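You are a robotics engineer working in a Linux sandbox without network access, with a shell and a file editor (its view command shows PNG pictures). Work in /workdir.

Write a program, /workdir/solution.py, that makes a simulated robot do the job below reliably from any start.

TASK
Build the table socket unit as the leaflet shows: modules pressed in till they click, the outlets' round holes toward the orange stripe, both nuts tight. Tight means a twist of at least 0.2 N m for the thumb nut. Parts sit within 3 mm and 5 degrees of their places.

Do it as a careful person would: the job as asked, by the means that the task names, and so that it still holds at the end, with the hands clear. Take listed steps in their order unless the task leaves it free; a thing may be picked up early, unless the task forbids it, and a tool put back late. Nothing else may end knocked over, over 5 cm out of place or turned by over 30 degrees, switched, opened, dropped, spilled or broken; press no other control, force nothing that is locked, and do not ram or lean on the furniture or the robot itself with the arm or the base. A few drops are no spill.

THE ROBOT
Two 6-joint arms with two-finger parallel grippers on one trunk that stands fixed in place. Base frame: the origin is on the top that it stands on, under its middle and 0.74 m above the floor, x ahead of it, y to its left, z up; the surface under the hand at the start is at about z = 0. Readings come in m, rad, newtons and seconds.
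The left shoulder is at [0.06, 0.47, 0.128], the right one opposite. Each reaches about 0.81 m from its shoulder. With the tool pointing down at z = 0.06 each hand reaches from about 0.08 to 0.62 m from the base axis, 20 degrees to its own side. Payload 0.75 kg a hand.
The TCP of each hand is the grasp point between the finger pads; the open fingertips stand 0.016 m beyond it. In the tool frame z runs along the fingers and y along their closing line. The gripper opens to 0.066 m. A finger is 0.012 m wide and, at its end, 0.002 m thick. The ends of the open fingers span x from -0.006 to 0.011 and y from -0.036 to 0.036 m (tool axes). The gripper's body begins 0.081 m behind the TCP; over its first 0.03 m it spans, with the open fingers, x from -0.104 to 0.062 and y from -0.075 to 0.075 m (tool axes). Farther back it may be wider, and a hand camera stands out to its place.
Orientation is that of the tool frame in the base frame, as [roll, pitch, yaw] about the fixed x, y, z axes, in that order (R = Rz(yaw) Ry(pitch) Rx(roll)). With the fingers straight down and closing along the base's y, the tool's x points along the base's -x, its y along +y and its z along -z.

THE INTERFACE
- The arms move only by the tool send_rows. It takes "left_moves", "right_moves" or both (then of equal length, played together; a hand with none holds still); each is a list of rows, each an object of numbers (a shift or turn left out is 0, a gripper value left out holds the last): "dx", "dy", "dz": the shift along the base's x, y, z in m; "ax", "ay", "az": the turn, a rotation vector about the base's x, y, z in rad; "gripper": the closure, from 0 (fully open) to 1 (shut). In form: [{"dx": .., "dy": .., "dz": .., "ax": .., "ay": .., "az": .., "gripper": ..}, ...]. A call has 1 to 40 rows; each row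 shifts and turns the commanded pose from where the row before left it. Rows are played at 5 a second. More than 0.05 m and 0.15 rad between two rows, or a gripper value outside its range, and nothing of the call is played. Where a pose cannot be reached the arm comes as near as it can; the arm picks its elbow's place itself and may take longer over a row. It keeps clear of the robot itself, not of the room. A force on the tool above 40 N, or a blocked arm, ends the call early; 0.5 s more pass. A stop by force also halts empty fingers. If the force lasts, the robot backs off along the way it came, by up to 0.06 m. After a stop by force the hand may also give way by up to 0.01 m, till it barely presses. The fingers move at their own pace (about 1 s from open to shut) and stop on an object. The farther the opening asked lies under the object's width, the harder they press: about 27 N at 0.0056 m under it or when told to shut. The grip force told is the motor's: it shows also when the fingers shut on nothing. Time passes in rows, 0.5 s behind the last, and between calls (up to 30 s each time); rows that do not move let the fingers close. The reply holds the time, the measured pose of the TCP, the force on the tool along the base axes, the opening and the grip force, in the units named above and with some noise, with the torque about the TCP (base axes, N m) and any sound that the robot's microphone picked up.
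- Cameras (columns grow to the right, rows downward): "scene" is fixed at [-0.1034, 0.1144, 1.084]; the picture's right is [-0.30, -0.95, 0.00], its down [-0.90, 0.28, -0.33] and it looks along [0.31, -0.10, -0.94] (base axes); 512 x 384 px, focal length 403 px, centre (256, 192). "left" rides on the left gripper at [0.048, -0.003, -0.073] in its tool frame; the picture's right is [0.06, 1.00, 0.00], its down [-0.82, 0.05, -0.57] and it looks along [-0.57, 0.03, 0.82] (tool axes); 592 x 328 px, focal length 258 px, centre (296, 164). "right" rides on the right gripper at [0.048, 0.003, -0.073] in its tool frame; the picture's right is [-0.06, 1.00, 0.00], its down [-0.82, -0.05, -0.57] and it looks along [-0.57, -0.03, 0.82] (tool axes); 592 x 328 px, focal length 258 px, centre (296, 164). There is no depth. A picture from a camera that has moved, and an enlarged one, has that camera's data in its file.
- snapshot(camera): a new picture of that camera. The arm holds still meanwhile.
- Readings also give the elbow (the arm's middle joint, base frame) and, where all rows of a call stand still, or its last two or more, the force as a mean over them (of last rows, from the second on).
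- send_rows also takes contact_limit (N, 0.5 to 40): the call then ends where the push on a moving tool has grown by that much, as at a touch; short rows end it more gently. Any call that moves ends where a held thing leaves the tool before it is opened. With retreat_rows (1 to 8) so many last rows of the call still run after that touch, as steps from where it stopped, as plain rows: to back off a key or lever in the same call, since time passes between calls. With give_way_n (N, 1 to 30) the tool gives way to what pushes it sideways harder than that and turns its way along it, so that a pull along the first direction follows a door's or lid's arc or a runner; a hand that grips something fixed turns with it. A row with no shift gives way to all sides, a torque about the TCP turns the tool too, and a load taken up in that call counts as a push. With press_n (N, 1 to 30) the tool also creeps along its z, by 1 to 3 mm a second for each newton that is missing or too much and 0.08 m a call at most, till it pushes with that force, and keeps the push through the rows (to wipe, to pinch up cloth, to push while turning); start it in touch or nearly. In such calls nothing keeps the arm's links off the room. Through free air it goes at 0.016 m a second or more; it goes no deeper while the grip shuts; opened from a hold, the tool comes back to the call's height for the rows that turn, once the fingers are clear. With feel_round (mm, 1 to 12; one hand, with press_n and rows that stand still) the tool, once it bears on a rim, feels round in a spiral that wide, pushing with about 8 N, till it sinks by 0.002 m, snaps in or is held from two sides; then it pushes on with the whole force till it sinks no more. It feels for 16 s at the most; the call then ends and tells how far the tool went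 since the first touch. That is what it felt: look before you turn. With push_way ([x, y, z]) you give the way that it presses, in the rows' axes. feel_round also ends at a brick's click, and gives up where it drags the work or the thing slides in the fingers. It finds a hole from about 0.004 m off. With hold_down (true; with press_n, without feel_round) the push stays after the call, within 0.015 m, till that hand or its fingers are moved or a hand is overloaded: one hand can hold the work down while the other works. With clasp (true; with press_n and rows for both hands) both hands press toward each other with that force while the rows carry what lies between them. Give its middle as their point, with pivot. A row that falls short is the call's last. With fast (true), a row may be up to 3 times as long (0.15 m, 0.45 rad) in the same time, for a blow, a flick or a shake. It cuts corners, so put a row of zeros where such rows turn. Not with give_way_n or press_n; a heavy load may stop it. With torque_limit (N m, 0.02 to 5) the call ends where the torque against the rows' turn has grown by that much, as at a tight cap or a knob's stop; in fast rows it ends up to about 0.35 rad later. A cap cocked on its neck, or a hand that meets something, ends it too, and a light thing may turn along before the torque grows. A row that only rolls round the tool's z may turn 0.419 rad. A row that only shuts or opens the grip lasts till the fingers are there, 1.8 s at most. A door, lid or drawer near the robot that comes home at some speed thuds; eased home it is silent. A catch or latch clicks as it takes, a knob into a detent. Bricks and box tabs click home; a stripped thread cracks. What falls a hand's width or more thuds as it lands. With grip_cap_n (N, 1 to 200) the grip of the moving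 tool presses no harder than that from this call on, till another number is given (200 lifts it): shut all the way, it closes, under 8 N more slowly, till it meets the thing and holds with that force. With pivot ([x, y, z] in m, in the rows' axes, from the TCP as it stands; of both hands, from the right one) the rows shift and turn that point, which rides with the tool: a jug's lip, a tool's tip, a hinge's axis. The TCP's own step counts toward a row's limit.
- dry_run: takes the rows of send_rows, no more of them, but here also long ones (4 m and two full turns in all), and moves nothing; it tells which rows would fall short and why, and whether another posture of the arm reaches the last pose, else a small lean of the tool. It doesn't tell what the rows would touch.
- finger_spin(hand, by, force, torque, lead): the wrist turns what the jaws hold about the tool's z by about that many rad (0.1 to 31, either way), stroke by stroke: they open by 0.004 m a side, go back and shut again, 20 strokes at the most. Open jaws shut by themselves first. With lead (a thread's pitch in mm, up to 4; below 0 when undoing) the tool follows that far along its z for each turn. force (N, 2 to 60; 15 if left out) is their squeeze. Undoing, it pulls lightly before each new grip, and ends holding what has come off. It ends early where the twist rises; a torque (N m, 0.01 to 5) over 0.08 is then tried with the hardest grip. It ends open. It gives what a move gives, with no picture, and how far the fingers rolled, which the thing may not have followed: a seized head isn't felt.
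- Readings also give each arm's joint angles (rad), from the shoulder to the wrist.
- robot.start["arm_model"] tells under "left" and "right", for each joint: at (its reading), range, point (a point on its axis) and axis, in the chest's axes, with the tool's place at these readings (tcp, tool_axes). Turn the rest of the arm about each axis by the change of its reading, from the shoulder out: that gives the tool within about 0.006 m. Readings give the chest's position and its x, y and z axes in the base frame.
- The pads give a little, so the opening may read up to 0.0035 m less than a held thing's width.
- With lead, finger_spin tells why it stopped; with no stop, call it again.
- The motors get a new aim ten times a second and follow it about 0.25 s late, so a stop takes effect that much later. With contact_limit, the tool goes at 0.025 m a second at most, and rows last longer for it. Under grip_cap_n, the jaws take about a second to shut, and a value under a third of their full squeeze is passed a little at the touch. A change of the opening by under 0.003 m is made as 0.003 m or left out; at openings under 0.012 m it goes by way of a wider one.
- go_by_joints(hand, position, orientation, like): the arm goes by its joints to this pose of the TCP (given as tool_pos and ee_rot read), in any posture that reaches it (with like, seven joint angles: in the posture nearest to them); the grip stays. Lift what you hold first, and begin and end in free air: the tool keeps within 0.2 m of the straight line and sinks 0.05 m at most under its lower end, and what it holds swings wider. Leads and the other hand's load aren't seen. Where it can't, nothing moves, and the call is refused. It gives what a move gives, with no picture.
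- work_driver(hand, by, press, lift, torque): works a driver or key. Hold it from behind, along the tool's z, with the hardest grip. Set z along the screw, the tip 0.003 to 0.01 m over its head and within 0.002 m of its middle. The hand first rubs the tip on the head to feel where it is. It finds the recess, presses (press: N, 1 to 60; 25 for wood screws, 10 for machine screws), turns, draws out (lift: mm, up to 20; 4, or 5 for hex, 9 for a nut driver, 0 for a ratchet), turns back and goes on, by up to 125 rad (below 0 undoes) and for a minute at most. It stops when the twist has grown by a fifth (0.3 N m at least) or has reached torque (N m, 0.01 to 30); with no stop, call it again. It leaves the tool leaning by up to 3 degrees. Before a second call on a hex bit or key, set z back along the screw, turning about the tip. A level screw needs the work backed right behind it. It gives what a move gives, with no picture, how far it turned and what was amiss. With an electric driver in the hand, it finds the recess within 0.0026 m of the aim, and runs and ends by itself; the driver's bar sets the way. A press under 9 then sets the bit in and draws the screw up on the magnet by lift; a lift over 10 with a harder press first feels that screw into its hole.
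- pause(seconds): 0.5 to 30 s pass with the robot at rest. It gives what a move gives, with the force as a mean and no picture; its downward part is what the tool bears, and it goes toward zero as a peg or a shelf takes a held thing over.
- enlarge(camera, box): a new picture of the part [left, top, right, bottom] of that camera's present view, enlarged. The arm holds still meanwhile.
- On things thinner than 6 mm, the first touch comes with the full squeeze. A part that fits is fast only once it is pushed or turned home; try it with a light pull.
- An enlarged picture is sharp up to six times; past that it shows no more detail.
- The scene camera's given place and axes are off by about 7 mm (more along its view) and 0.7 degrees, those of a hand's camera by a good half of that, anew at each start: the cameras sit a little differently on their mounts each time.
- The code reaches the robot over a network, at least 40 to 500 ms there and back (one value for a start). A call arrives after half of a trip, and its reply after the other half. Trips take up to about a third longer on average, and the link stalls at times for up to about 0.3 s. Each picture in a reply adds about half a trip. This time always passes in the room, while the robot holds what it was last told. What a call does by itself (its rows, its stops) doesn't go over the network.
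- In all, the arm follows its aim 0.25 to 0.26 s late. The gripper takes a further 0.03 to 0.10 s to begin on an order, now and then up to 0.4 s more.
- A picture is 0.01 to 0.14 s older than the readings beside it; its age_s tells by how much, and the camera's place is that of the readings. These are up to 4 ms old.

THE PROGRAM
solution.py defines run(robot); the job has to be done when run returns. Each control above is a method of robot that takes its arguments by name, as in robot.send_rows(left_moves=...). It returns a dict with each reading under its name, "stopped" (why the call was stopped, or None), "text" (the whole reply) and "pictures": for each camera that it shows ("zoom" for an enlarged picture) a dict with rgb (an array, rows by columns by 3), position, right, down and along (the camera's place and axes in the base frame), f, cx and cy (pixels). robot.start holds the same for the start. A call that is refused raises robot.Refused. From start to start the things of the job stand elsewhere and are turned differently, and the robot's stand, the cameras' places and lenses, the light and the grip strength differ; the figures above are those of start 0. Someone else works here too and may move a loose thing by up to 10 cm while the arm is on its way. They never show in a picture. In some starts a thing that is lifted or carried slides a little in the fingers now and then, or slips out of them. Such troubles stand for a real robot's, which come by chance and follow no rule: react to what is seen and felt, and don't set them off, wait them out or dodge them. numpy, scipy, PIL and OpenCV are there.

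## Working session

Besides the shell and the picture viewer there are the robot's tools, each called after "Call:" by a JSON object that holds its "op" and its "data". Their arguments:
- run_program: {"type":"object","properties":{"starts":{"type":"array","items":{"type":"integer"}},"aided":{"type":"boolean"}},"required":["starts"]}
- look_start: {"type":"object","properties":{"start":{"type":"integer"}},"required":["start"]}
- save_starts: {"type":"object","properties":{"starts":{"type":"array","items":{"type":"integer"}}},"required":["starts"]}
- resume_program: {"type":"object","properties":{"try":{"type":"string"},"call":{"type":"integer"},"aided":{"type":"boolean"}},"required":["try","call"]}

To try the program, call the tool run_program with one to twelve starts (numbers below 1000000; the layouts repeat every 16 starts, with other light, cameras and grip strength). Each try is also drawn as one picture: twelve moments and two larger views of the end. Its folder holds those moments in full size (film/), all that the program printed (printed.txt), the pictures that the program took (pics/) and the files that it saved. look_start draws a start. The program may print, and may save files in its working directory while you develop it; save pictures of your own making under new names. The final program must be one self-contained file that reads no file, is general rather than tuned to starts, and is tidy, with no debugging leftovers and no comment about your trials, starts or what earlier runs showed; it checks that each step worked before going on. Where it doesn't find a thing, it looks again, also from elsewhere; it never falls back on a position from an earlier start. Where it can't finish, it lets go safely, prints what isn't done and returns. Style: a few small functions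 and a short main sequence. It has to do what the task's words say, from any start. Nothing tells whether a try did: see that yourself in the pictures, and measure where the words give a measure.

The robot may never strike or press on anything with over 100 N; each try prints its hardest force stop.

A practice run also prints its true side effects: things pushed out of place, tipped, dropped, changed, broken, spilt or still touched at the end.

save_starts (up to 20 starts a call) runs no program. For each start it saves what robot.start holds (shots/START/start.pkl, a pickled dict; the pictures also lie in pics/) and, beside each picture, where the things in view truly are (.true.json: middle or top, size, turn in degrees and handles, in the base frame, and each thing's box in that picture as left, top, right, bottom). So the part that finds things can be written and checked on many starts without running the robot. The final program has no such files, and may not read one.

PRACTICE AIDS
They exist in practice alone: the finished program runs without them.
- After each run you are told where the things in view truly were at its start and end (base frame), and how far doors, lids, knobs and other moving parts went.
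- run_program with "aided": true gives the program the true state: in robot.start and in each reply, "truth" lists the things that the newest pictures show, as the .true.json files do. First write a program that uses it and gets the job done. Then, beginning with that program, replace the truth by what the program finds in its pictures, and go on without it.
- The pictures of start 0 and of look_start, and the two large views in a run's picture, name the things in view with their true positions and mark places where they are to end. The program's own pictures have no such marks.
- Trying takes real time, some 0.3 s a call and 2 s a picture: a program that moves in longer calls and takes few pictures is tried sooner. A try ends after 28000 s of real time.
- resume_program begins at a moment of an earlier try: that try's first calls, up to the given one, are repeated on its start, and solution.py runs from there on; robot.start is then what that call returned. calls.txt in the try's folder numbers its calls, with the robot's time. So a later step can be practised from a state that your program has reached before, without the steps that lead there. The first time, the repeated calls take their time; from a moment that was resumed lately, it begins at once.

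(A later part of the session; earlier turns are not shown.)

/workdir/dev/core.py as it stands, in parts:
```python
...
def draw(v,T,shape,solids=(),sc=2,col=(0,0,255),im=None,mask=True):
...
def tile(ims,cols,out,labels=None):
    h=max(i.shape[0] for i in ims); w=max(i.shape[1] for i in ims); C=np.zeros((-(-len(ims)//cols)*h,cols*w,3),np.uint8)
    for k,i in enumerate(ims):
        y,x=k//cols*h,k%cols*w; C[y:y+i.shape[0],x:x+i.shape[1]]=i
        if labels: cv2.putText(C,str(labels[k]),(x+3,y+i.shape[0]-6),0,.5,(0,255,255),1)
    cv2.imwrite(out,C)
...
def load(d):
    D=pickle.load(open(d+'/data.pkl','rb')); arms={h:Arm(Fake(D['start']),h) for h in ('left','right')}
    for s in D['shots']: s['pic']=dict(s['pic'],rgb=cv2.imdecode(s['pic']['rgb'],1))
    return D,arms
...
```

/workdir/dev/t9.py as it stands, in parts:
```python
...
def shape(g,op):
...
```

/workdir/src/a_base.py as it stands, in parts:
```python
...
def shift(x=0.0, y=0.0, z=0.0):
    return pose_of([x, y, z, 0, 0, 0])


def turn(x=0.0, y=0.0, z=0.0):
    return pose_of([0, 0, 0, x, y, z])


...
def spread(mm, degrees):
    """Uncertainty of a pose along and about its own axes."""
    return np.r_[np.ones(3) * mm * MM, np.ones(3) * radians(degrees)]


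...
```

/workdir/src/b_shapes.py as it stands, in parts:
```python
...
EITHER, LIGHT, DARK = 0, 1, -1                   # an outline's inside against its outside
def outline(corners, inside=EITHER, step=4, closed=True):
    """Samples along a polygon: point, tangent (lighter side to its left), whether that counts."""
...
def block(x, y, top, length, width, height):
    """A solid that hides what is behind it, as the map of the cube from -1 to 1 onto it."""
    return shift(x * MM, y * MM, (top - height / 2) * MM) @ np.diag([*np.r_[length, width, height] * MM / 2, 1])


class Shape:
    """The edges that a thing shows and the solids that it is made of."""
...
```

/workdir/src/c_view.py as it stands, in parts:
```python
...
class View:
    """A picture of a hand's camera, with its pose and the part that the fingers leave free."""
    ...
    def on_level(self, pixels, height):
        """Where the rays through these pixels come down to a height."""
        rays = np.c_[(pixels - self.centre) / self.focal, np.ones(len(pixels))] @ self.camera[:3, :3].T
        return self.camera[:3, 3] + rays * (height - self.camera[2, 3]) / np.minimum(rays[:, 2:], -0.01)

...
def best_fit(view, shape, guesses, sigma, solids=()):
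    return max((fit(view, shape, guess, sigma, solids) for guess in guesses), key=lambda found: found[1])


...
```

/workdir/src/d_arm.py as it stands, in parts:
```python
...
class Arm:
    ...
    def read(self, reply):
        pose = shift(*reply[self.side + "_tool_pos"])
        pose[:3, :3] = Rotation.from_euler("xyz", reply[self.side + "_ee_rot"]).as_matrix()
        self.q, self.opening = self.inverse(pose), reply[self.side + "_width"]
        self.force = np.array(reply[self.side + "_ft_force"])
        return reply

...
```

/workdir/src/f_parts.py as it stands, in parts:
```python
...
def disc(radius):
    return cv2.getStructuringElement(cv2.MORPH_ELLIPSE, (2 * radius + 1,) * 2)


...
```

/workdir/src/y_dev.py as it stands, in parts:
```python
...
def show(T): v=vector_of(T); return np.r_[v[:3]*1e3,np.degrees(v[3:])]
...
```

```bash
cd /workdir; cat src/g_bench.py src/h_handle.py src/y_dev.py; cat dev/build.sh dev/lg.sh
```

```text
# ---------------------------------------------------------------- what is where

GOOD = 0.7                                                # the score from which a fit is believed
SURVEY = [(0.23, 0.29, 0.24, -0.35), (0.33, 0.18, 0.25, -0.1), (0.33, 0.38, 0.25, -0.25)]   # x, |y|, z, lean
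CALIBRATION = [(0.03, 0.14, 0.1, 1.1), (0.02, 0.12, 0.5, 0), (0.06, 0.12, 0.05, -1.2), (0, 0.11, 0.4, 2.4)]


def gap(points, solids):
    """The least distance from points to solids."""
    return min((norm(np.maximum(abs(apply(inv(solid), points)) - 1, 0) * norm(solid[:3, :3], axis=0), axis=1).min()
                for solid in solids), default=1.0)


def footprint(pose, top):
    return pose @ block(0, 0, top, 280, 125, 80)


class Bench:
    """The two arms and what is known of the kit."""

    def __init__(self, robot):
        self.robot, self.arms = robot, [Arm(robot, side) for side in ("left", "right")]
        self.housing = self.plate = None
        self.fitted = []          # kind and pose in the housing's frame of what is built in
        self.loose = []           # kind, pose and score of the modules and nuts lying about

    @property
    def unit(self):
        """The shape of the housing with all that is built into it."""
        return sum((SHAPES[kind].at(place) for kind, place in self.fitted), HOUSING)

    def obstacles(self, but=None):
        solids = [footprint(self.housing, SEATED if self.fitted else 0)]
        solids += [footprint(self.plate, 0)] if self.plate is not None and self.plate is not but else []
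        return solids + [pose @ solid for kind, pose, _ in self.loose if pose is not but
                         for solid in SHAPES[kind].solids]

    def move(self, arm, goal):
        """Brings one arm to a pose, with the other one out of its way."""
        for other in self.arms:
            if other is not arm and abs(other.pose[1, 3]) < 0.33 and other.pose[1, 3] * other.outward < 1:
                if abs(other.pose[1, 3] - goal[1, 3]) < 0.42 or other.pose[1, 3] * other.outward < 0.1:
                    other.swing(other.overlook(*SURVEY[-1]))
        if arm.swing(goal)["stopped"]:
            raise Trouble("an arm was stopped on its way")

    def view_from(self, arm, goal):
        self.move(arm, goal)
        return arm.look()

    def nearest_arm(self, point):
        return min(self.arms, key=lambda arm: norm(arm.shoulder - point))

    def find_flat(self, arm, kind):
        """Looks over the middle of the table for the housing or the plate; gives its pose and the view."""
        shape = self.unit if kind == "housing" else PLATE
        for x, y, lean in ((0.18, 0.05, -0.15), (0.28, 0.08, -0.1), (0.22, 0.18, -0.2), (0.14, 0.1, -0.2)):
            view = self.view_from(arm, arm.overlook(x, y, 0.24, lean))
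            for guess in scan(view, shape, TOP_HEIGHT[kind]):
                pose, score = fit_grid(view, shape, guess)
                if score > GOOD:
                    return pose, view
        raise Trouble(f"the {kind} is not to be seen")

    def find_fingers(self, arm):
        """Corrects the camera's place on the hand by where it sees the fingertips."""
        for place in SURVEY[::-1] * 2:
            self.move(arm, arm.overlook(*place))
            view = arm.look(at_fingers=True)
            tool, score = best_fit(view, fingertips(arm.opening), [view.tool] * 4, spread(3, 0.3))
            if score > 0.75:
                arm.mount = arm.rough_mount = inv(tool) @ view.camera
                return
        raise Trouble(f"the {arm.side} camera does not show the fingertips")

    def get_bearings(self):
        """Calibrates both arms on the housing, and finds the plate."""
        for arm in self.arms:
            arm.grip(FULL_OPENING)
            self.find_fingers(arm)
        sightings = []
        for arm in self.arms:
            self.housing, view = self.find_flat(arm, "housing")
            own = [(arm, arm.q, inv(view.camera) @ self.housing)]
            for aside, distance, lean, roll in CALIBRATION:
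                point = self.housing[:3, 3] + [0, aside * arm.outward, -0.01]
                view = self.view_from(arm, arm.aim(point, distance, lean, -roll * arm.outward))
                pose, score = fit_grid(view, self.unit, self.housing)
                if score > GOOD:
                    own.append((arm, arm.q, inv(view.camera) @ pose))
            sightings += own
            self.housing = calibrate(sightings, self.housing)
        self.plate, _ = self.find_flat(self.arms[1], "plate")
        for arm in self.arms:
            arm.leaflet = self.plate[:2, 3] + [0.08, 0]

    def note_parts(self, view, kinds, near=None):
        """Adds the parts that a view shows to the loose ones; of two in one place the likelier stays."""
        taken = [footprint(pose, 40) for pose in (self.housing, self.plate) if pose is not None]
        leaflet = self.arms[0].leaflet
        for kind in kinds:
            for point in spots(view, kind):
                if (gap(point[None], taken) < 0.008 or near is not None and norm(point - near) > 0.13
                        or point[0] > leaflet[0] + 0.01 and abs(point[1] - leaflet[1]) < 0.25):
                    continue
                pose, score = fit_part(view, kind, point)
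                rivals = [part for part in self.loose if norm((part[1] - pose)[:2, 3]) < 0.033]
                if score > GOOD and all(score > rival[2] for rival in rivals):
                    self.loose = [part for part in self.loose if not any(part is rival for rival in rivals)]
                    self.loose.append((kind, pose, score))

    def survey(self):
        self.loose = []
        for arm in self.arms[::-1]:
            for place in SURVEY:
                self.note_parts(self.view_from(arm, arm.overlook(*place)), [*MARKS, "nut"])

    def forget(self, pose):
        self.loose = [part for part in self.loose if part[1] is not pose]

    def find(self, kind, wanted_at):
        """The pose of a loose part from close by; the table is searched anew where it isn't as noted."""
        for _ in range(3):
            noted = sorted((pose for name, pose, _ in self.loose if name == kind),
                           key=lambda pose: norm(pose[:3, 3] - wanted_at))
            for pose in noted:
                arm = self.nearest_arm(pose[:3, 3])
                view = self.view_from(arm, arm.aim(pose[:3, 3], 0.075))
                self.forget(pose)
                others = list(self.loose)
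                self.note_parts(view, [kind], pose[:3, 3])
                fresh = [part[1] for part in self.loose if not any(part is other for other in others)]
                if fresh:
                    return min(fresh, key=lambda new: norm((new - pose)[:3, 3]))
            self.survey()
        raise Trouble(f"no loose {kind} is to be seen")


# ---------------------------------------------------------------- taking a part

PAD = shift(x=3 * MM, z=11 * MM)                          # where the fingers bear on a part
GRIP_LEVEL = {**dict.fromkeys(MARKS, -4.5 * MM), "nut": -7 * MM, "plate": 9 * MM}
GRIP_WIDTH = {**dict.fromkeys(MARKS, 45 * MM), "nut": 27 * MM, "plate": 4 * MM}
FINGER_POINTS = np.array([(x, side * y, z) for side in (-1, 1) for y, z, xs in
                          ((1, 16, (-2, 8)), (6, -4, (-10, 14)), (11, -24, (-18, 20))) for x in xs]) * MM


def places_for(kind, place):
    """The poses, in the housing's frame, that count as one and the same place."""
    return [place @ turn(z=2 * pi * k / SYMMETRY[kind]) for k in range(SYMMETRY[kind])]


def crowding(tool, opening, solids):
    points = FINGER_POINTS + np.outer(np.sign(FINGER_POINTS[:, 1]), [0, opening / 2, 0])
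    return max(0, 1 - gap(apply(tool, points), solids) / 0.006) ** 2


def plan_grasp(bench, kind, pose, places):
    """The arm, and the tool's pose in the part's frame, that take a part and bring it in with most room."""
    solids, options = bench.obstacles(but=pose), []
    for arm, yaw, lean in product(bench.arms, np.arange(0, 2 * pi, pi if kind == "plate" else pi / 2), LEANS):
        grasp = pose_of([0, 0, GRIP_LEVEL[kind], 0, 0, yaw]) @ turn(y=pi + lean) @ inv(PAD)
        cost = arm.strain(pose @ grasp) + arm.strain(pose @ grasp @ shift(z=-0.045)) + lean ** 2
        if cost < 5:
            cost += crowding(pose @ grasp, GRIP_WIDTH[kind] + 0.014, solids)
            cost += min(placing_strain(arm, bench.housing @ place, grasp) for place in places)
            options.append((cost, arm, grasp))
    if not options:
        raise Trouble(f"the {kind} lies out of reach")
    return min(options, key=lambda option: option[0])


def placing_strain(arm, target, grasp):
    return arm.strain(target @ grasp) + arm.strain(target @ shift(z=0.04) @ grasp)


def in_hand(view, kind, held):
    """The pose of the part in the tool frame; between the fingers it can only slide and pivot."""
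    sigma = np.kron(np.eye(2), abs(held[:3, :3].T)) @ spread([3, 0.4, 3], [0.7, 6, 0.7])
    pose, score = best_fit(view, SHAPES[kind], [view.tool @ held] * 2, sigma)
    if score < 0.6:
        raise Trouble(f"the {kind} is not in the hand as it should be")
    return inv(view.tool) @ pose


def take(bench, arm, kind, pose, grasp):
    """Picks up a part and gives its pose in the tool frame."""
    view = bench.view_from(arm, pose @ grasp @ shift(z=-0.045))
    bench.forget(pose)
    pose, score = best_fit(view, SHAPES[kind], [pose] * 3, spread(4, 4))
    if score < 0.6:
        raise Trouble(f"the {kind} is no longer where it was")
    arm.grip(GRIP_WIDTH[kind] + 0.014)
    arm.line(pose @ grasp @ shift(z=-0.02))
    arm.line(pose @ grasp, speed=0.05)
    arm.grip(0)
    arm.line(shift(z=0.04) @ arm.pose)
    if abs(arm.opening - GRIP_WIDTH[kind] + 0.001) > 0.004:
        raise Trouble(f"the fingers missed the {kind}")
    return in_hand(arm.look(), kind, inv(grasp))


import pickle as _pk
np.set_printoptions(precision=2,suppress=True,linewidth=200)
_LOGF=[None]; _CLOCK=[0]; _VIEWS=[]
def show(T): v=vector_of(T); return np.r_[v[:3]*1e3,np.degrees(v[3:])]
def log(*a):
    if _LOGF[0]: print(f'[{_CLOCK[0]:.0f}]',*a,file=_LOGF[0],flush=True)
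class Spy:
    def __init__(s,robot):
        s._r=robot; s.start=robot.start; s.Refused=robot.Refused; _LOGF[0]=open('log.txt','w'); s.n=0; s.calls=open('replies.txt','w'); s.truth={}
    def __getattr__(s,name):
        def f(**kw):
            r=getattr(s._r,name)(**kw); s.n+=1; _CLOCK[0]=r.get('clock',_CLOCK[0]); s.last=r
            print('##',s.n,name,{k:(len(v) if 'moves' in k else v) for k,v in kw.items()},file=s.calls)
            print(r['text'],file=s.calls,flush=True)
            extra=[l for l in r['text'].split('\n') if l and not l.startswith(('left_','right_','clock','chest','left joints','right joints'))]
            if name not in('snapshot','enlarge') and extra: log('  #',s.n,name,' | '.join(extra)[:400])
            return r
        return f
_look=Arm.look
def _spy_look(self,at_fingers=False):
    v=_look(self,at_fingers)
    if _LOGF[0]:
        _VIEWS.append(dict(n=self.robot.n,side=self.side,camera=v.camera,tool=v.tool,opening=self.opening,q=self.q,f=v.focal,png=cv2.imencode('.png',v.rgb)[1]))
        with open('views.pkl','ab') as f: _pk.dump(_VIEWS.pop(),f)
    return v
Arm.look=_spy_look
#!/bin/bash
# usage: build.sh [experiment file]
cd /workdir; cat src/[a-y]_*.py ${1:-src/z_main.py} > solution.py; python -m py_compile solution.py
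#!/bin/bash
# compact log: lg.sh run_dir
sed -E 's/; the commanded pose[^|]*//; s/the [a-z]* tool went since the first touch/went/; s/stops so far: [0-9]+, the hardest at [0-9]+ N( \| )?//; s/ \((left|right) hand\)//; s/it sank and bears again, or is held from two sides/SANK/; s/the force on the tool changed by as much as was asked/TOUCH/; s/the force on the tool passed its limit at ([0-9]+) N \(the readings are from after the stop\)/LIMIT \1/; s/stopped in row/row/; s/ +/ /g' $1/log.txt | grep -vE '# [0-9]+ send_rows ?$'
```

```bash
cd /workdir; cat dev/core.py; echo ------; cat dev/e_ins.py; echo ------; cat dev/e_geo2.py; echo -----; cat dev/t18.py; echo ----; cat dev/t13.py; ls runs; nproc
```

```text
import glob,os,pickle,sys
for f in sorted(glob.glob('/workdir/src/[a-y]_*.py')): exec(compile(open(f).read(),f,'exec'))
class Fake:
    def __init__(s,start): s.start=start
def draw(v,T,shape,solids=(),sc=2,col=(0,0,255),im=None,mask=True):
    if im is None:
        rgb=v.rgb.copy()
        im=cv2.resize(rgb,None,fx=sc,fy=sc,interpolation=cv2.INTER_CUBIC)[...,::-1].copy()
        if mask:
            cs,_=cv2.findContours(cv2.resize(v.free,None,fx=sc,fy=sc,interpolation=0),cv2.RETR_LIST,cv2.CHAIN_APPROX_SIMPLE); cv2.drawContours(im,cs,-1,(255,0,255),1)
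    if shape is not None:
        e=v.visible(T,shape,solids)
        if len(e):
            px,n,ok=v.match(T,e,2); u=v.project(T,e)[0]; ok&=norm(px-u,axis=1)<1
            for p,o in zip(u,ok): cv2.circle(im,tuple(np.round((p+.5)*sc-.5).astype(int).tolist()),1,(0,255,0) if o else col,-1)
    return im
def tile(ims,cols,out,labels=None):
    h=max(i.shape[0] for i in ims); w=max(i.shape[1] for i in ims); C=np.zeros((-(-len(ims)//cols)*h,cols*w,3),np.uint8)
    for k,i in enumerate(ims):
        y,x=k//cols*h,k%cols*w; C[y:y+i.shape[0],x:x+i.shape[1]]=i
        if labels: cv2.putText(C,str(labels[k]),(x+3,y+i.shape[0]-6),0,.5,(0,255,255),1)
    cv2.imwrite(out,C)
np.set_printoptions(precision=2,suppress=True,linewidth=170)

def load(d):
    D=pickle.load(open(d+'/data.pkl','rb')); arms={h:Arm(Fake(D['start']),h) for h in ('left','right')}
    for s in D['shots']: s['pic']=dict(s['pic'],rgb=cv2.imdecode(s['pic']['rgb'],1))
    return D,arms
def view(arms,s,mask=True):
    a=arms[s['side']]; a.q=s['q']; a.opening=s['opening']
    return View(s['pic'],a.pose@a.mount,a.pose,a.opening if mask else None)
def prep(d,verbose=False):
    D,arms=load(d); sight=[]; H=None
    for h in arms:
        S=[s for s in D['shots'] if s['side']==h]
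        a=arms[h]; r=[]
        for s in S[:2]:
            v=view(arms,s,False); T,sc=best_fit(v,fingertips(a.opening),[a.pose]*3,spread(3,.3)); r.append((sc,inv(T)@v.camera))
        a.rough_mount=a.mount=max(r,key=lambda x:x[0])[1]
        v=view(arms,S[3]); n=0
        for g in ([] if H is None else [H])+list(scan(v,HOUSING,.047)):
            T,sc=fit_grid(v,HOUSING,g); n+=1
            if sc>.7: break
        log=[n,round(sc,2)]
        sight.append((a,a.q,inv(v.camera)@T)); H=calibrate(sight,T)
        for s in S[4:9]:
            v=view(arms,s); T,sc=fit_grid(v,HOUSING,H); log.append((round(norm(show(inv(H)@T)[:3])),round(sc,2)))
            sight.append((a,a.q,inv(v.camera)@T)); H=calibrate(sight,H)
        if verbose: print('  ',h,str(log).replace('np.float64',''))
    return D,arms,H
def cal(d):
    if not os.path.exists(d+'/cal2.pkl'):
        D,arms,H=prep(d); pickle.dump(({h:(a.zero,a.mount) for h,a in arms.items()},H),open(d+'/cal2.pkl','wb'))
    D,arms=load(d); c,H=pickle.load(open(d+'/cal2.pkl','rb'))
    for h,a in arms.items(): a.zero,a.mount=c[h]
    return D,arms,H
def views(d):
    out={}
    with open(d+'/views.pkl','rb') as f:
        while True:
            try: s=pickle.load(f)
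            except EOFError: break
            v=View(dict(rgb=cv2.imdecode(s['png'],1),f=s['f'],cx=296,cy=164),s['camera'],s['tool'],s['opening']); v.s=s; out[s['n']]=v
    return out
------
def one(bench,idx):
        kind=LEAFLET[idx]; place=shift(*np.r_[BAYS[idx],SEATED]*MM); places=places_for(kind,place)
        pose=bench.find(kind,(bench.housing@place)[:3,3])
        cost,arm,grasp=plan_grasp(bench,kind,pose,places); log('=====',kind,'plan',round(cost,2),arm.side,show(inv(DOWN)@grasp))
        held=take(bench,arm,kind,pose,grasp); log('held',show(held@grasp),arm.opening)
        place=min(places,key=lambda p:placing_strain(arm,bench.housing@p,inv(held)))
        bench.move(arm,bench.housing@place@shift(z=.052)@inv(held))
        def rep(tag): log(tag,show(inv(bench.housing@place)@arm.pose@held),arm.force)
        def see(tag):
            nonlocal held
            v=arm.look(); held=in_hand(v,kind,held)
            H,s=fit(v,bench.unit,bench.housing,spread(2,1),[v.tool@held@CUBE.solids[0]]); log('   H',show(inv(bench.housing)@H),round(s,2),'held',show(held@grasp))
            if s>.5: bench.housing=H
            rep(tag)
        see('above')
        for z in (.038,.029,.020):
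            arm.line(bench.housing@place@shift(z=z)@inv(held),speed=.03)
            if z==.038: see('again')
            else: rep(f'line {z}')
        way=-bench.housing[:3,2]
        arm.press(way,9,feel_round=4); rep('felt')
        if (inv(bench.housing@place)@arm.pose@held)[2,3]>.018: see('NOT IN'); raise Trouble('not in')
        arm.press(way,30,10); rep('pressed')
        arm.grip(.0485); rep('open'); goal=bench.housing@place@shift(z=.04)@inv(held); arm.line(goal,speed=.05); log('up',show(inv(goal)@arm.pose)); v=arm.look()
        H,s=fit(v,bench.unit,bench.housing,spread(3,1.5),[bench.housing@place@CUBE.solids[0]]); log('   H',show(inv(bench.housing)@H),round(s,2))
        if s>.5: bench.housing=H
        T,s=best_fit(v,SHAPES[kind],[bench.housing@place@shift(z=z) for z in (0,.007)],spread([1,1,3],2),[bench.housing@x for x in bench.unit.solids]); log('seat',show(inv(bench.housing@place)@T),round(s,2))
        bench.fitted.append((kind,place))
def run(robot):
    robot=Spy(robot); bench=Bench(robot)
    bench.get_bearings(); bench.survey()
    log('housing',show(bench.housing),[np.degrees(a.zero) for a in bench.arms])
    try:
        for idx in range(8): one(bench,idx)
    except Trouble as e: log('TROUBLE',e); print('TROUBLE',e)
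    _pk.dump(dict(arms={a.side:(a.zero,a.mount,a.leaflet) for a in bench.arms},housing=bench.housing,plate=bench.plate,loose=bench.loose,fitted=bench.fitted),open('state.pkl','wb'))
------
def run(robot):
    robot=Spy(robot); bench=Bench(robot); Z=[]; S=[]; C=[]
    bench.get_bearings(); bench.survey()
    def zoom(arm,tag,point,size,pose):
        v=arm.look(); c=v.pixels(point[None])[0]; h=size/2*v.focal/norm(point-v.camera[:3,3])
        box=[int(max(0,c[0]-h)),int(max(0,c[1]-h)),int(min(592,c[0]+h)),int(min(328,c[1]+h))]
        p=robot.enlarge(camera=arm.side,box=box)['pictures']['zoom']
        Z.append(dict(tag=tag,pic=p,camera=v.camera,pose=pose,base=dict(rgb=v.rgb,f=v.focal,cx=296,cy=164),tool=v.tool,opening=arm.opening,box=box))
    def watch(arm,point,dist,elev,roll=0):
        best=None
        for az in np.arange(0,2*pi,pi/8):
            cam=shift(*point)@turn(z=az)@turn(y=pi-elev)@turn(z=pi/2)@turn(x=-.15)@shift(z=-dist); T=cam@inv(arm.mount)
            c=arm.strain(T)+max(0,.065-(T@FINGERTIPS)[2,3])*100
            if best is None or c<best[0]: best=(c,T)
        log('watch',round(best[0],2),show(best[1]))
        if best[0]<1.5: bench.move(arm,best[1]); return True
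    seen=set()
    for kind,pose,_ in list(bench.loose):
        if kind not in('nut','charger','video'): continue
        seen.add(kind); arm=bench.nearest_arm(pose[:3,3])
        for elev in (0,.6)+((.9,1.1) if kind=='nut' else ()):
            if watch(arm,pose[:3,3],.15,elev): zoom(arm,(kind,elev),pose[:3,3]-[0,0,.008*elev],.05 if kind=='nut' else .065,pose)
    for arm,x in zip(bench.arms,STUDS):
        for T,name in ((bench.housing,'stud'),(bench.plate,'hole')):
            p=min(((T@shift(s*MM,0,.005))[:3,3] for s in STUDS),key=lambda p:norm(p-arm.shoulder))
            if watch(arm,p,.17,.85): zoom(arm,(name,.95),p,.06,T)
    _pk.dump((Z,S,C),open('geo.pkl','wb'))
-----
exec(open('/workdir/dev/core.py').read())
Z=pickle.load(open('runs/017_start2/geo.pkl','rb'))[0]+pickle.load(open('runs/018_start33/geo.pkl','rb'))[0]
def rect(x,y,z,l,w,ins,n=6):
    c=np.array([(x-l/2,y-w/2,z),(x+l/2,y-w/2,z),(x+l/2,y+w/2,z),(x-l/2,y+w/2,z)]); R=[]
    for a,b in zip(c,np.roll(c,-1,0)):
        t=(b-a)/norm(b-a)*(ins or 1); R+=[[*(a+(b-a)*k)*MM,*t,abs(ins)] for k in np.linspace(.15,.85,n)]
    return np.array(R)
M={'charger':([7.8,13.5,5.5,15,7],lambda p:[rect(0,s*p[0],0,p[1],p[2],DARK) for s in(-1,1)]+[rect(0,s*p[0],0,p[3],p[4],LIGHT) for s in(-1,1)]),
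'video':([19.5,6.2,21,7.7],lambda p:[rect(0,0,0,p[0],p[1],DARK),rect(0,0,0,p[2],p[3],LIGHT)]),
'network':([9,12.6,10.3,14,11.8],lambda p:[rect(0,s*p[0],0,p[1],p[2],DARK) for s in(-1,1)]+[rect(0,s*p[0],0,p[3],p[4],LIGHT) for s in(-1,1)]),
'audio':([14,6.5],lambda p:[circle(0,0,0,p[0],LIGHT,16),circle(0,0,0,p[1],DARK)]),
'fuse':([20.3],lambda p:[circle(0,0,0,p[0],DARK,24)]),
'outlet':([6.3,6.3,3.6,10.6,-9,8.4],lambda p:[rect(s*p[0],p[1],0,p[2],p[3],DARK) for s in(-1,1)]+[circle(0,p[4],0,p[5],DARK)])}
ims=[];labels=[]
for z in Z:
    kind,el=z['tag']
    if kind not in M or el: continue
    v=View(z['pic'],z['camera'],z['tool'],None); b=View(z['base'],z['camera'],z['tool'],None)
    T,s=best_fit(b,SHAPES[kind],[z['pose']]*3,spread(4,4))
    if s<.6: continue
    p0,fn=M[kind]; x=np.r_[np.zeros(6),p0]
    def ed(x): return np.vstack([rect(0,0,-1.2,45,45,0,12)]+fn(x[6:]))
    for reach in (8,5,3,3):
        px,n,ok=v.match(T@pose_of(x[:6]*spread(1,1)),ed(x),reach)
        r=least_squares(lambda y:np.r_[((v.project(T@pose_of(y[:6]*spread(1,1)),ed(y))[0]-px)*n).sum(1)[ok],y[3:5]*.3],x,loss='soft_l1',f_scale=.3); x=r.x
    print(kind,'dpose',x[:6],'params',x[6:],round(r.fun.std(),2))
    T=T@pose_of(x[:6]*spread(1,1)); g=np.mgrid[-25:25:.16,-25:25:.16]; u=np.float32(v.pixels(apply(T,np.dstack([g[1],-g[0],0*g[0]])*MM)))
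    ims.append(cv2.remap(z['pic']['rgb'][...,::-1].copy(),u[...,0],u[...,1],cv2.INTER_CUBIC)); labels.append(kind)
z=[z for z in Z if z['tag']==('audio',.75)][0]; ims.append(z['pic']['rgb'][:313,140:453,::-1]); z=[z for z in Z if z['tag']==('charger',.6)][0]; ims.append(z['pic']['rgb'][:313,140:453,::-1])
tile(ims,4,'/tmp/a.png')
----
exec(open('/workdir/dev/core.py').read())
V=views(sys.argv[1]); print(list(V))
ns=[int(a) for a in sys.argv[2:]] 
if ns: tile([draw(V[n],None,None,sc=1,mask=False) for n in ns],2,'/tmp/a.png',ns)
002_start1
003_start0
004_start1
005_start1
006_start1
007_start1
007_start8
008_start0
009_start1
010_start16
010_start17
011_start32
011_start33
011_start35
011_start36
011_start38
011_start39
011_start41
011_start45
012_start1
013_start1
013_start33
013_start8
014_start1
015_start1
015_start2
016_start14
016_start2
016_start3
016_start8
017_start2
018_start33
2
```

```bash
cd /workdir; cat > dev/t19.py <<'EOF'
exec(open('/workdir/dev/core.py').read())
Z=pickle.load(open('runs/017_start2/geo.pkl','rb'))[0]+pickle.load(open('runs/018_start33/geo.pkl','rb'))[0]
print([(z['tag'],z['pic']['rgb'].shape) for z in Z])
ims=[];labels=[]
for z in Z:
    if z['tag'][0] in('nut','stud','hole'):
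        im=z['pic']['rgb'][...,::-1]; h,w=im.shape[:2]; s=min(h,w); ims.append(cv2.resize(im[:s,(w-s)//2:(w+s)//2],(300,300),interpolation=cv2.INTER_AREA)); labels.append(z['tag'])
tile(ims,5,'/tmp/a.png',labels)
EOF
python dev/t19.py
```

```text
[(('fuse', 0), (328, 592, 3)), (('fuse', 0.75), (328, 592, 3)), (('audio', 0), (328, 592, 3)), (('audio', 0.75), (328, 592, 3)), (('outlet', 0), (328, 592, 3)), (('video', 0), (328, 592, 3)), (('video', 0.75), (328, 592, 3)), (('network', 0), (328, 592, 3)), (('stud', 0.95), (328, 592, 3)), (('nut', 0), (328, 592, 3)), (('nut', 0.6), (328, 592, 3)), (('charger', 0), (328, 592, 3)), (('charger', 0.6), (328, 592, 3)), (('video', 0), (328, 592, 3)), (('video', 0.6), (328, 592, 3)), (('nut', 0), (328, 592, 3)), (('nut', 0.6), (328, 592, 3)), (('stud', 0.95), (328, 592, 3)), (('hole', 0.95), (328, 592, 3)), (('stud', 0.95), (328, 592, 3))]
```

View /tmp/a.png

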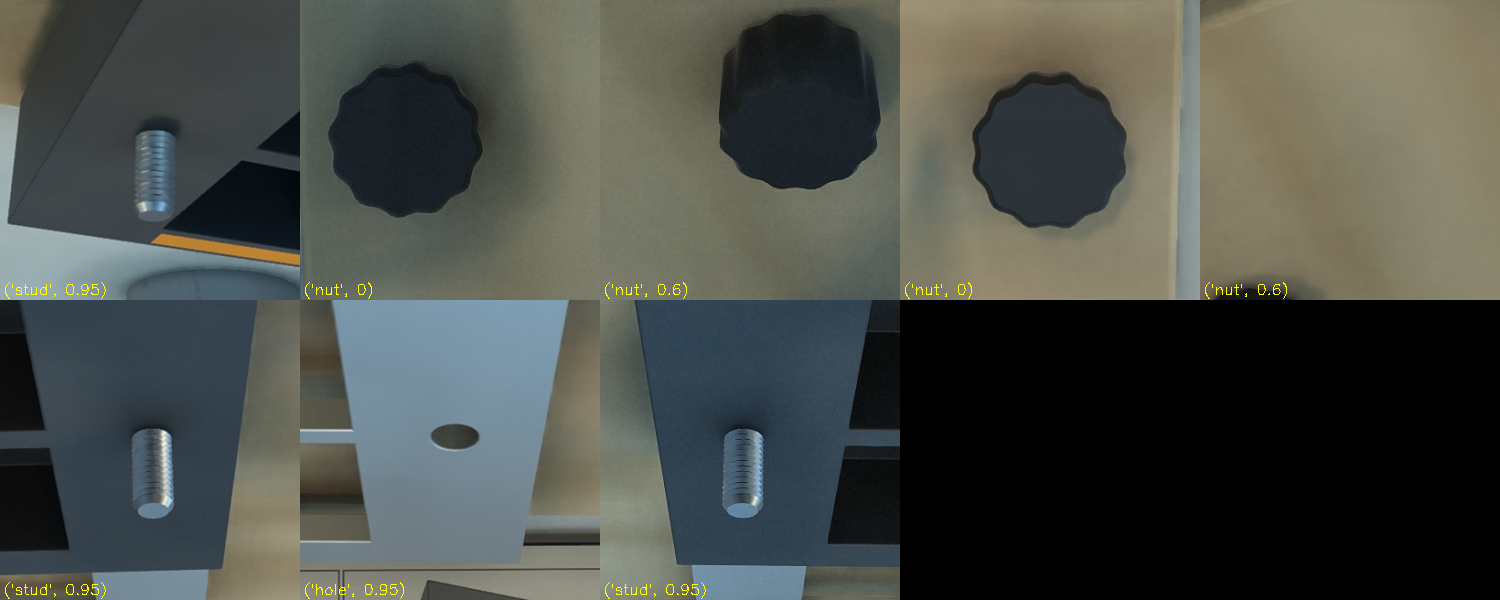

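```bash
cd /workdir; cat > dev/t19.py <<'EOF'
exec(open('/workdir/dev/core.py').read())
Z=pickle.load(open('runs/018_start33/geo.pkl','rb'))[0]
ims=[];labels=[]
for z in Z:
    if z['tag'][0] in('nut',):
        im=z['pic']['rgb'][...,::-1]; im=cv2.GaussianBlur(im,(0,0),1.).astype(float); im=np.uint8(np.clip(im*3,0,255)); ims.append(im); labels.append(z['tag'])
        print(z['tag'],show(z['pose']),z['pic']['f'],show(inv(z['pose'])@z['camera']))
tile(ims,2,'/tmp/a.png',labels)
EOF
python dev/t19.py; python - <<'EOF'
import json,glob
for s in (0,1,3):
    t=json.load(open(glob.glob(f'/workdir/shots/{s}/pics/*scene.true.json')[0]))
    for x in (t if isinstance(t,list) else t.get('things',t)): print(s,x)
    break
EOF
```

```text
('nut', 0) [ 458.29 -198.33   32.27   -3.1   -20.41    1.04] 950.5 [  49.77  -31.89  133.21   -3.89 -157.12  -16.2 ]
('nut', 0.6) [ 458.29 -198.33   32.27   -3.1   -20.41    1.04] 961.3 [ 75.55  88.68  82.81 129.18 -16.69 -38.03]
('nut', 0) [341.86 369.27  26.53  -1.99  -4.6   19.99] 983.6 [ -8.78  -1.57 149.7  145.83 102.3    4.37]
('nut', 0.6) [341.86 369.27  26.53  -1.99  -4.6   19.99] 1007.0 [ 79.57  71.98 104.79 129.29 -47.56 -27.89]
0 {'name': 'socket housing', 'centre': [0.212, -0.028, 0.038], 'size': [0.28, 0.125, 0.057], 'yaw': -90.0, 'tilt': 0, 'foot_top_z': [0.009, 0.066], 'box': [213, 162, 325, 235]}
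0 {'name': 'face plate', 'centre': [0.373, -0.028, 0.03], 'size': [0.28, 0.125, 0.026], 'yaw': -90.0, 'tilt': 0, 'foot_top_z': [0.017, 0.043], 'box': [199, 117, 304, 181]}
0 {'name': 'fuse module', 'centre': [0.35, -0.365, 0.027], 'size': [0.045, 0.045, 0.036], 'yaw': 158.0, 'tilt': 0, 'foot_top_z': [0.009, 0.045], 'box': [354, 114, 372, 134]}
0 {'name': 'outlet module', 'centre': [0.197, 0.269, 0.027], 'size': [0.045, 0.045, 0.036], 'yaw': -39.0, 'tilt': 0, 'foot_top_z': [0.009, 0.045], 'box': [152, 222, 176, 245]}
0 {'name': 'outlet module', 'centre': [0.275, -0.238, 0.027], 'size': [0.045, 0.045, 0.036], 'yaw': -98.0, 'tilt': 0, 'foot_top_z': [0.009, 0.045], 'box': [321, 147, 342, 168]}
0 {'name': 'outlet module', 'centre': [0.217, 0.353, 0.024], 'size': [0.045, 0.045, 0.036], 'yaw': -162.0, 'tilt': 16, 'foot_top_z': [-0.001, 0.05], 'box': [119, 224, 145, 248]}
0 {'name': 'charger module', 'centre': [0.132, -0.287, 0.025], 'size': [0.045, 0.045, 0.036], 'yaw': 176.0, 'tilt': 23, 'foot_top_z': [-0.001, 0.051], 'box': [355, 189, 377, 209]}
0 {'name': 'video module', 'centre': [0.318, 0.31, 0.027], 'size': [0.045, 0.045, 0.036], 'yaw': 109.0, 'tilt': 0, 'foot_top_z': [0.009, 0.045], 'box': [128, 185, 152, 209]}
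0 {'name': 'network module', 'centre': [0.323, 0.183, 0.027], 'size': [0.045, 0.045, 0.036], 'yaw': -136.0, 'tilt': 0, 'foot_top_z': [0.009, 0.045], 'box': [173, 171, 196, 195]}
0 {'name': 'audio module', 'centre': [0.244, -0.384, 0.027], 'size': [0.045, 0.045, 0.036], 'yaw': 99.0, 'tilt': 0, 'foot_top_z': [0.009, 0.045], 'box': [371, 142, 395, 165]}
0 {'name': 'thumb nut', 'centre': [0.131, 0.259, 0.014], 'size': [0.027, 0.027, 0.018], 'yaw': 167.0, 'tilt': 28, 'foot_top_z': [-0.001, 0.029], 'box': [170, 251, 180, 263]}
0 {'name': 'thumb nut', 'centre': [0.439, -0.274, 0.018], 'size': [0.027, 0.027, 0.018], 'yaw': -166.0, 'tilt': 0, 'foot_top_z': [0.009, 0.027], 'box': [318, 103, 328, 113]}
```

View /tmp/a.png

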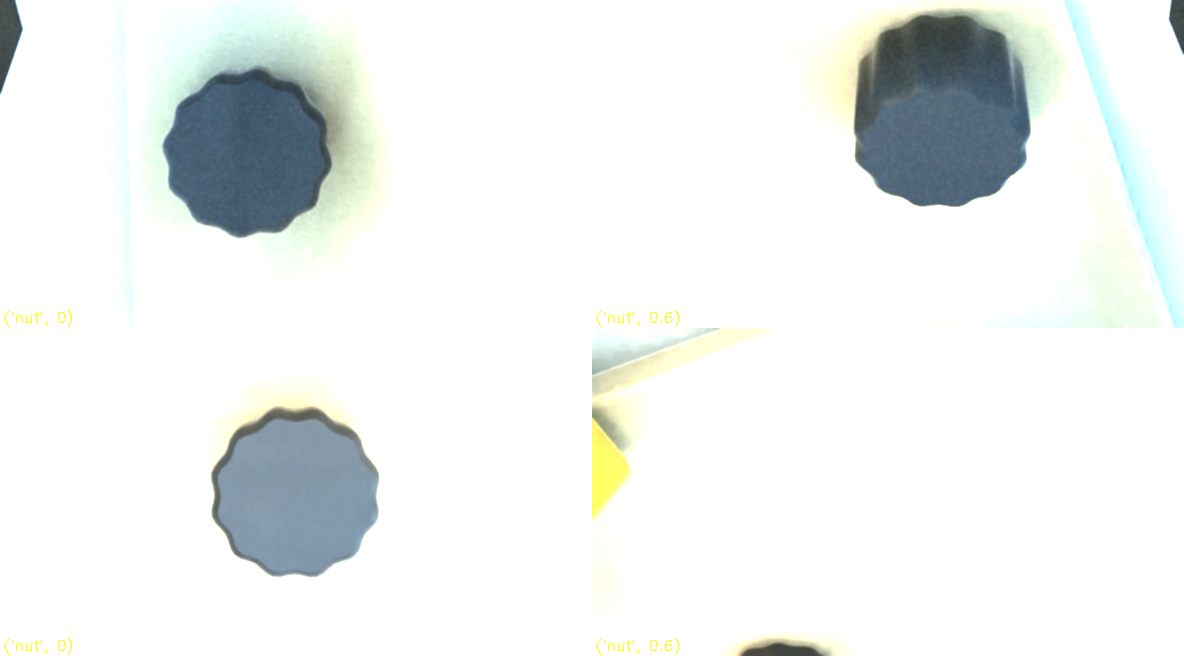

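```bash
cd /workdir; cat > dev/t19.py <<'EOF'
exec(open('/workdir/dev/core.py').read())
Z=pickle.load(open('runs/018_start33/geo.pkl','rb'))[0]
N=[z for z in Z if z['tag'][0]=='nut']
z=N[2]; im=z['pic']['rgb'].astype(np.float32).mean(2); im=cv2.GaussianBlur(im,(0,0),.6)
m=im<70; c=np.argwhere(m[:,150:450]).mean(0)[::-1]+[150,0]
a=np.radians(np.arange(0,360,1.5)); r=np.arange(60,100,.1)
P=cv2.remap(im,np.float32(c[0]+np.outer(np.cos(a),r)),np.float32(c[1]+np.outer(np.sin(a),r)),cv2.INTER_LINEAR)
R=r[np.argmax(P[:,10:]-P[:,:-10],1)+5]*151/z['pic']['f']
F=np.fft.rfft(R)/len(R); print('mean',F[0].real,[(k,round(2*abs(F[k]),3),round(np.degrees(np.angle(F[k])))) for k in (1,2,12,24,36,48)]); print(R.reshape(12,20).mean(0))
# two-view fit of first nut
def ring(z,R,A,n=72):
    a=np.arange(n)*2*pi/n; r=R+A*np.cos(12*a); return np.c_[r*np.cos(a),r*np.sin(a),a*0+z]
def shape(p): return Shape([outline(ring(-1,p[0],p[1]),DARK,99),outline(ring(-p[2],p[0],p[1]),DARK,99)],[turn(z=a)@block(0,0,-.3,23.6,9.8,17.4) for a in np.arange(4)*pi/4])
ims=[]
for z in N[:3]:
    v=View(z['pic'],z['camera'],z['tool'],None)
    px=np.argwhere(cv2.erode(np.uint8(v.smooth.mean(2)<55),disc(8))).mean(0)[::-1]
    p=v.on_level(px[None],.02)[0]+[0,0,.008]
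    S=shape([12.9,.45,17.5])
    T,s=best_fit(v,S,[shift(*p)@turn(z=k*pi/24) for k in range(4)]*2,spread([2,2,4],[2,2,5]))
    print(show(T),s); ims.append(draw(v,T,S,sc=1,mask=False))
h=[z for z in Z if z['tag'][0]=='hole'][0]; ims.append(h['pic']['rgb'][...,::-1]); print(show(inv(h['pose'])@h['camera']),h['pic']['f'])
tile(ims,2,'/tmp/a.png')
EOF
python dev/t19.py
```

```text
mean 12.927404856310206 [(1, np.float64(0.082), -60), (2, np.float64(0.091), 176), (12, np.float64(0.384), 176), (24, np.float64(0.03), -178), (36, np.float64(0.018), -169), (48, np.float64(0.009), -125)]
[12.48 12.53 12.64 12.69 12.81 12.92 13.06 13.12 13.19 13.28 13.3  13.28 13.24 13.17 13.08 12.98 12.87 12.74 12.66 12.51]
[ 466.39 -199.96   29.63    3.18   -1.17   -7.36] 0.8022388059701492
[ 466.91 -197.52   27.74   -2.22    1.76   -8.14] 0.4436229205175601
[341.56 368.57  26.65   0.01  -0.84  14.9 ] 0.8333333333333333
[-120.54 -143.37   92.44    0.17 -158.43  -85.3 ] 919.5
```

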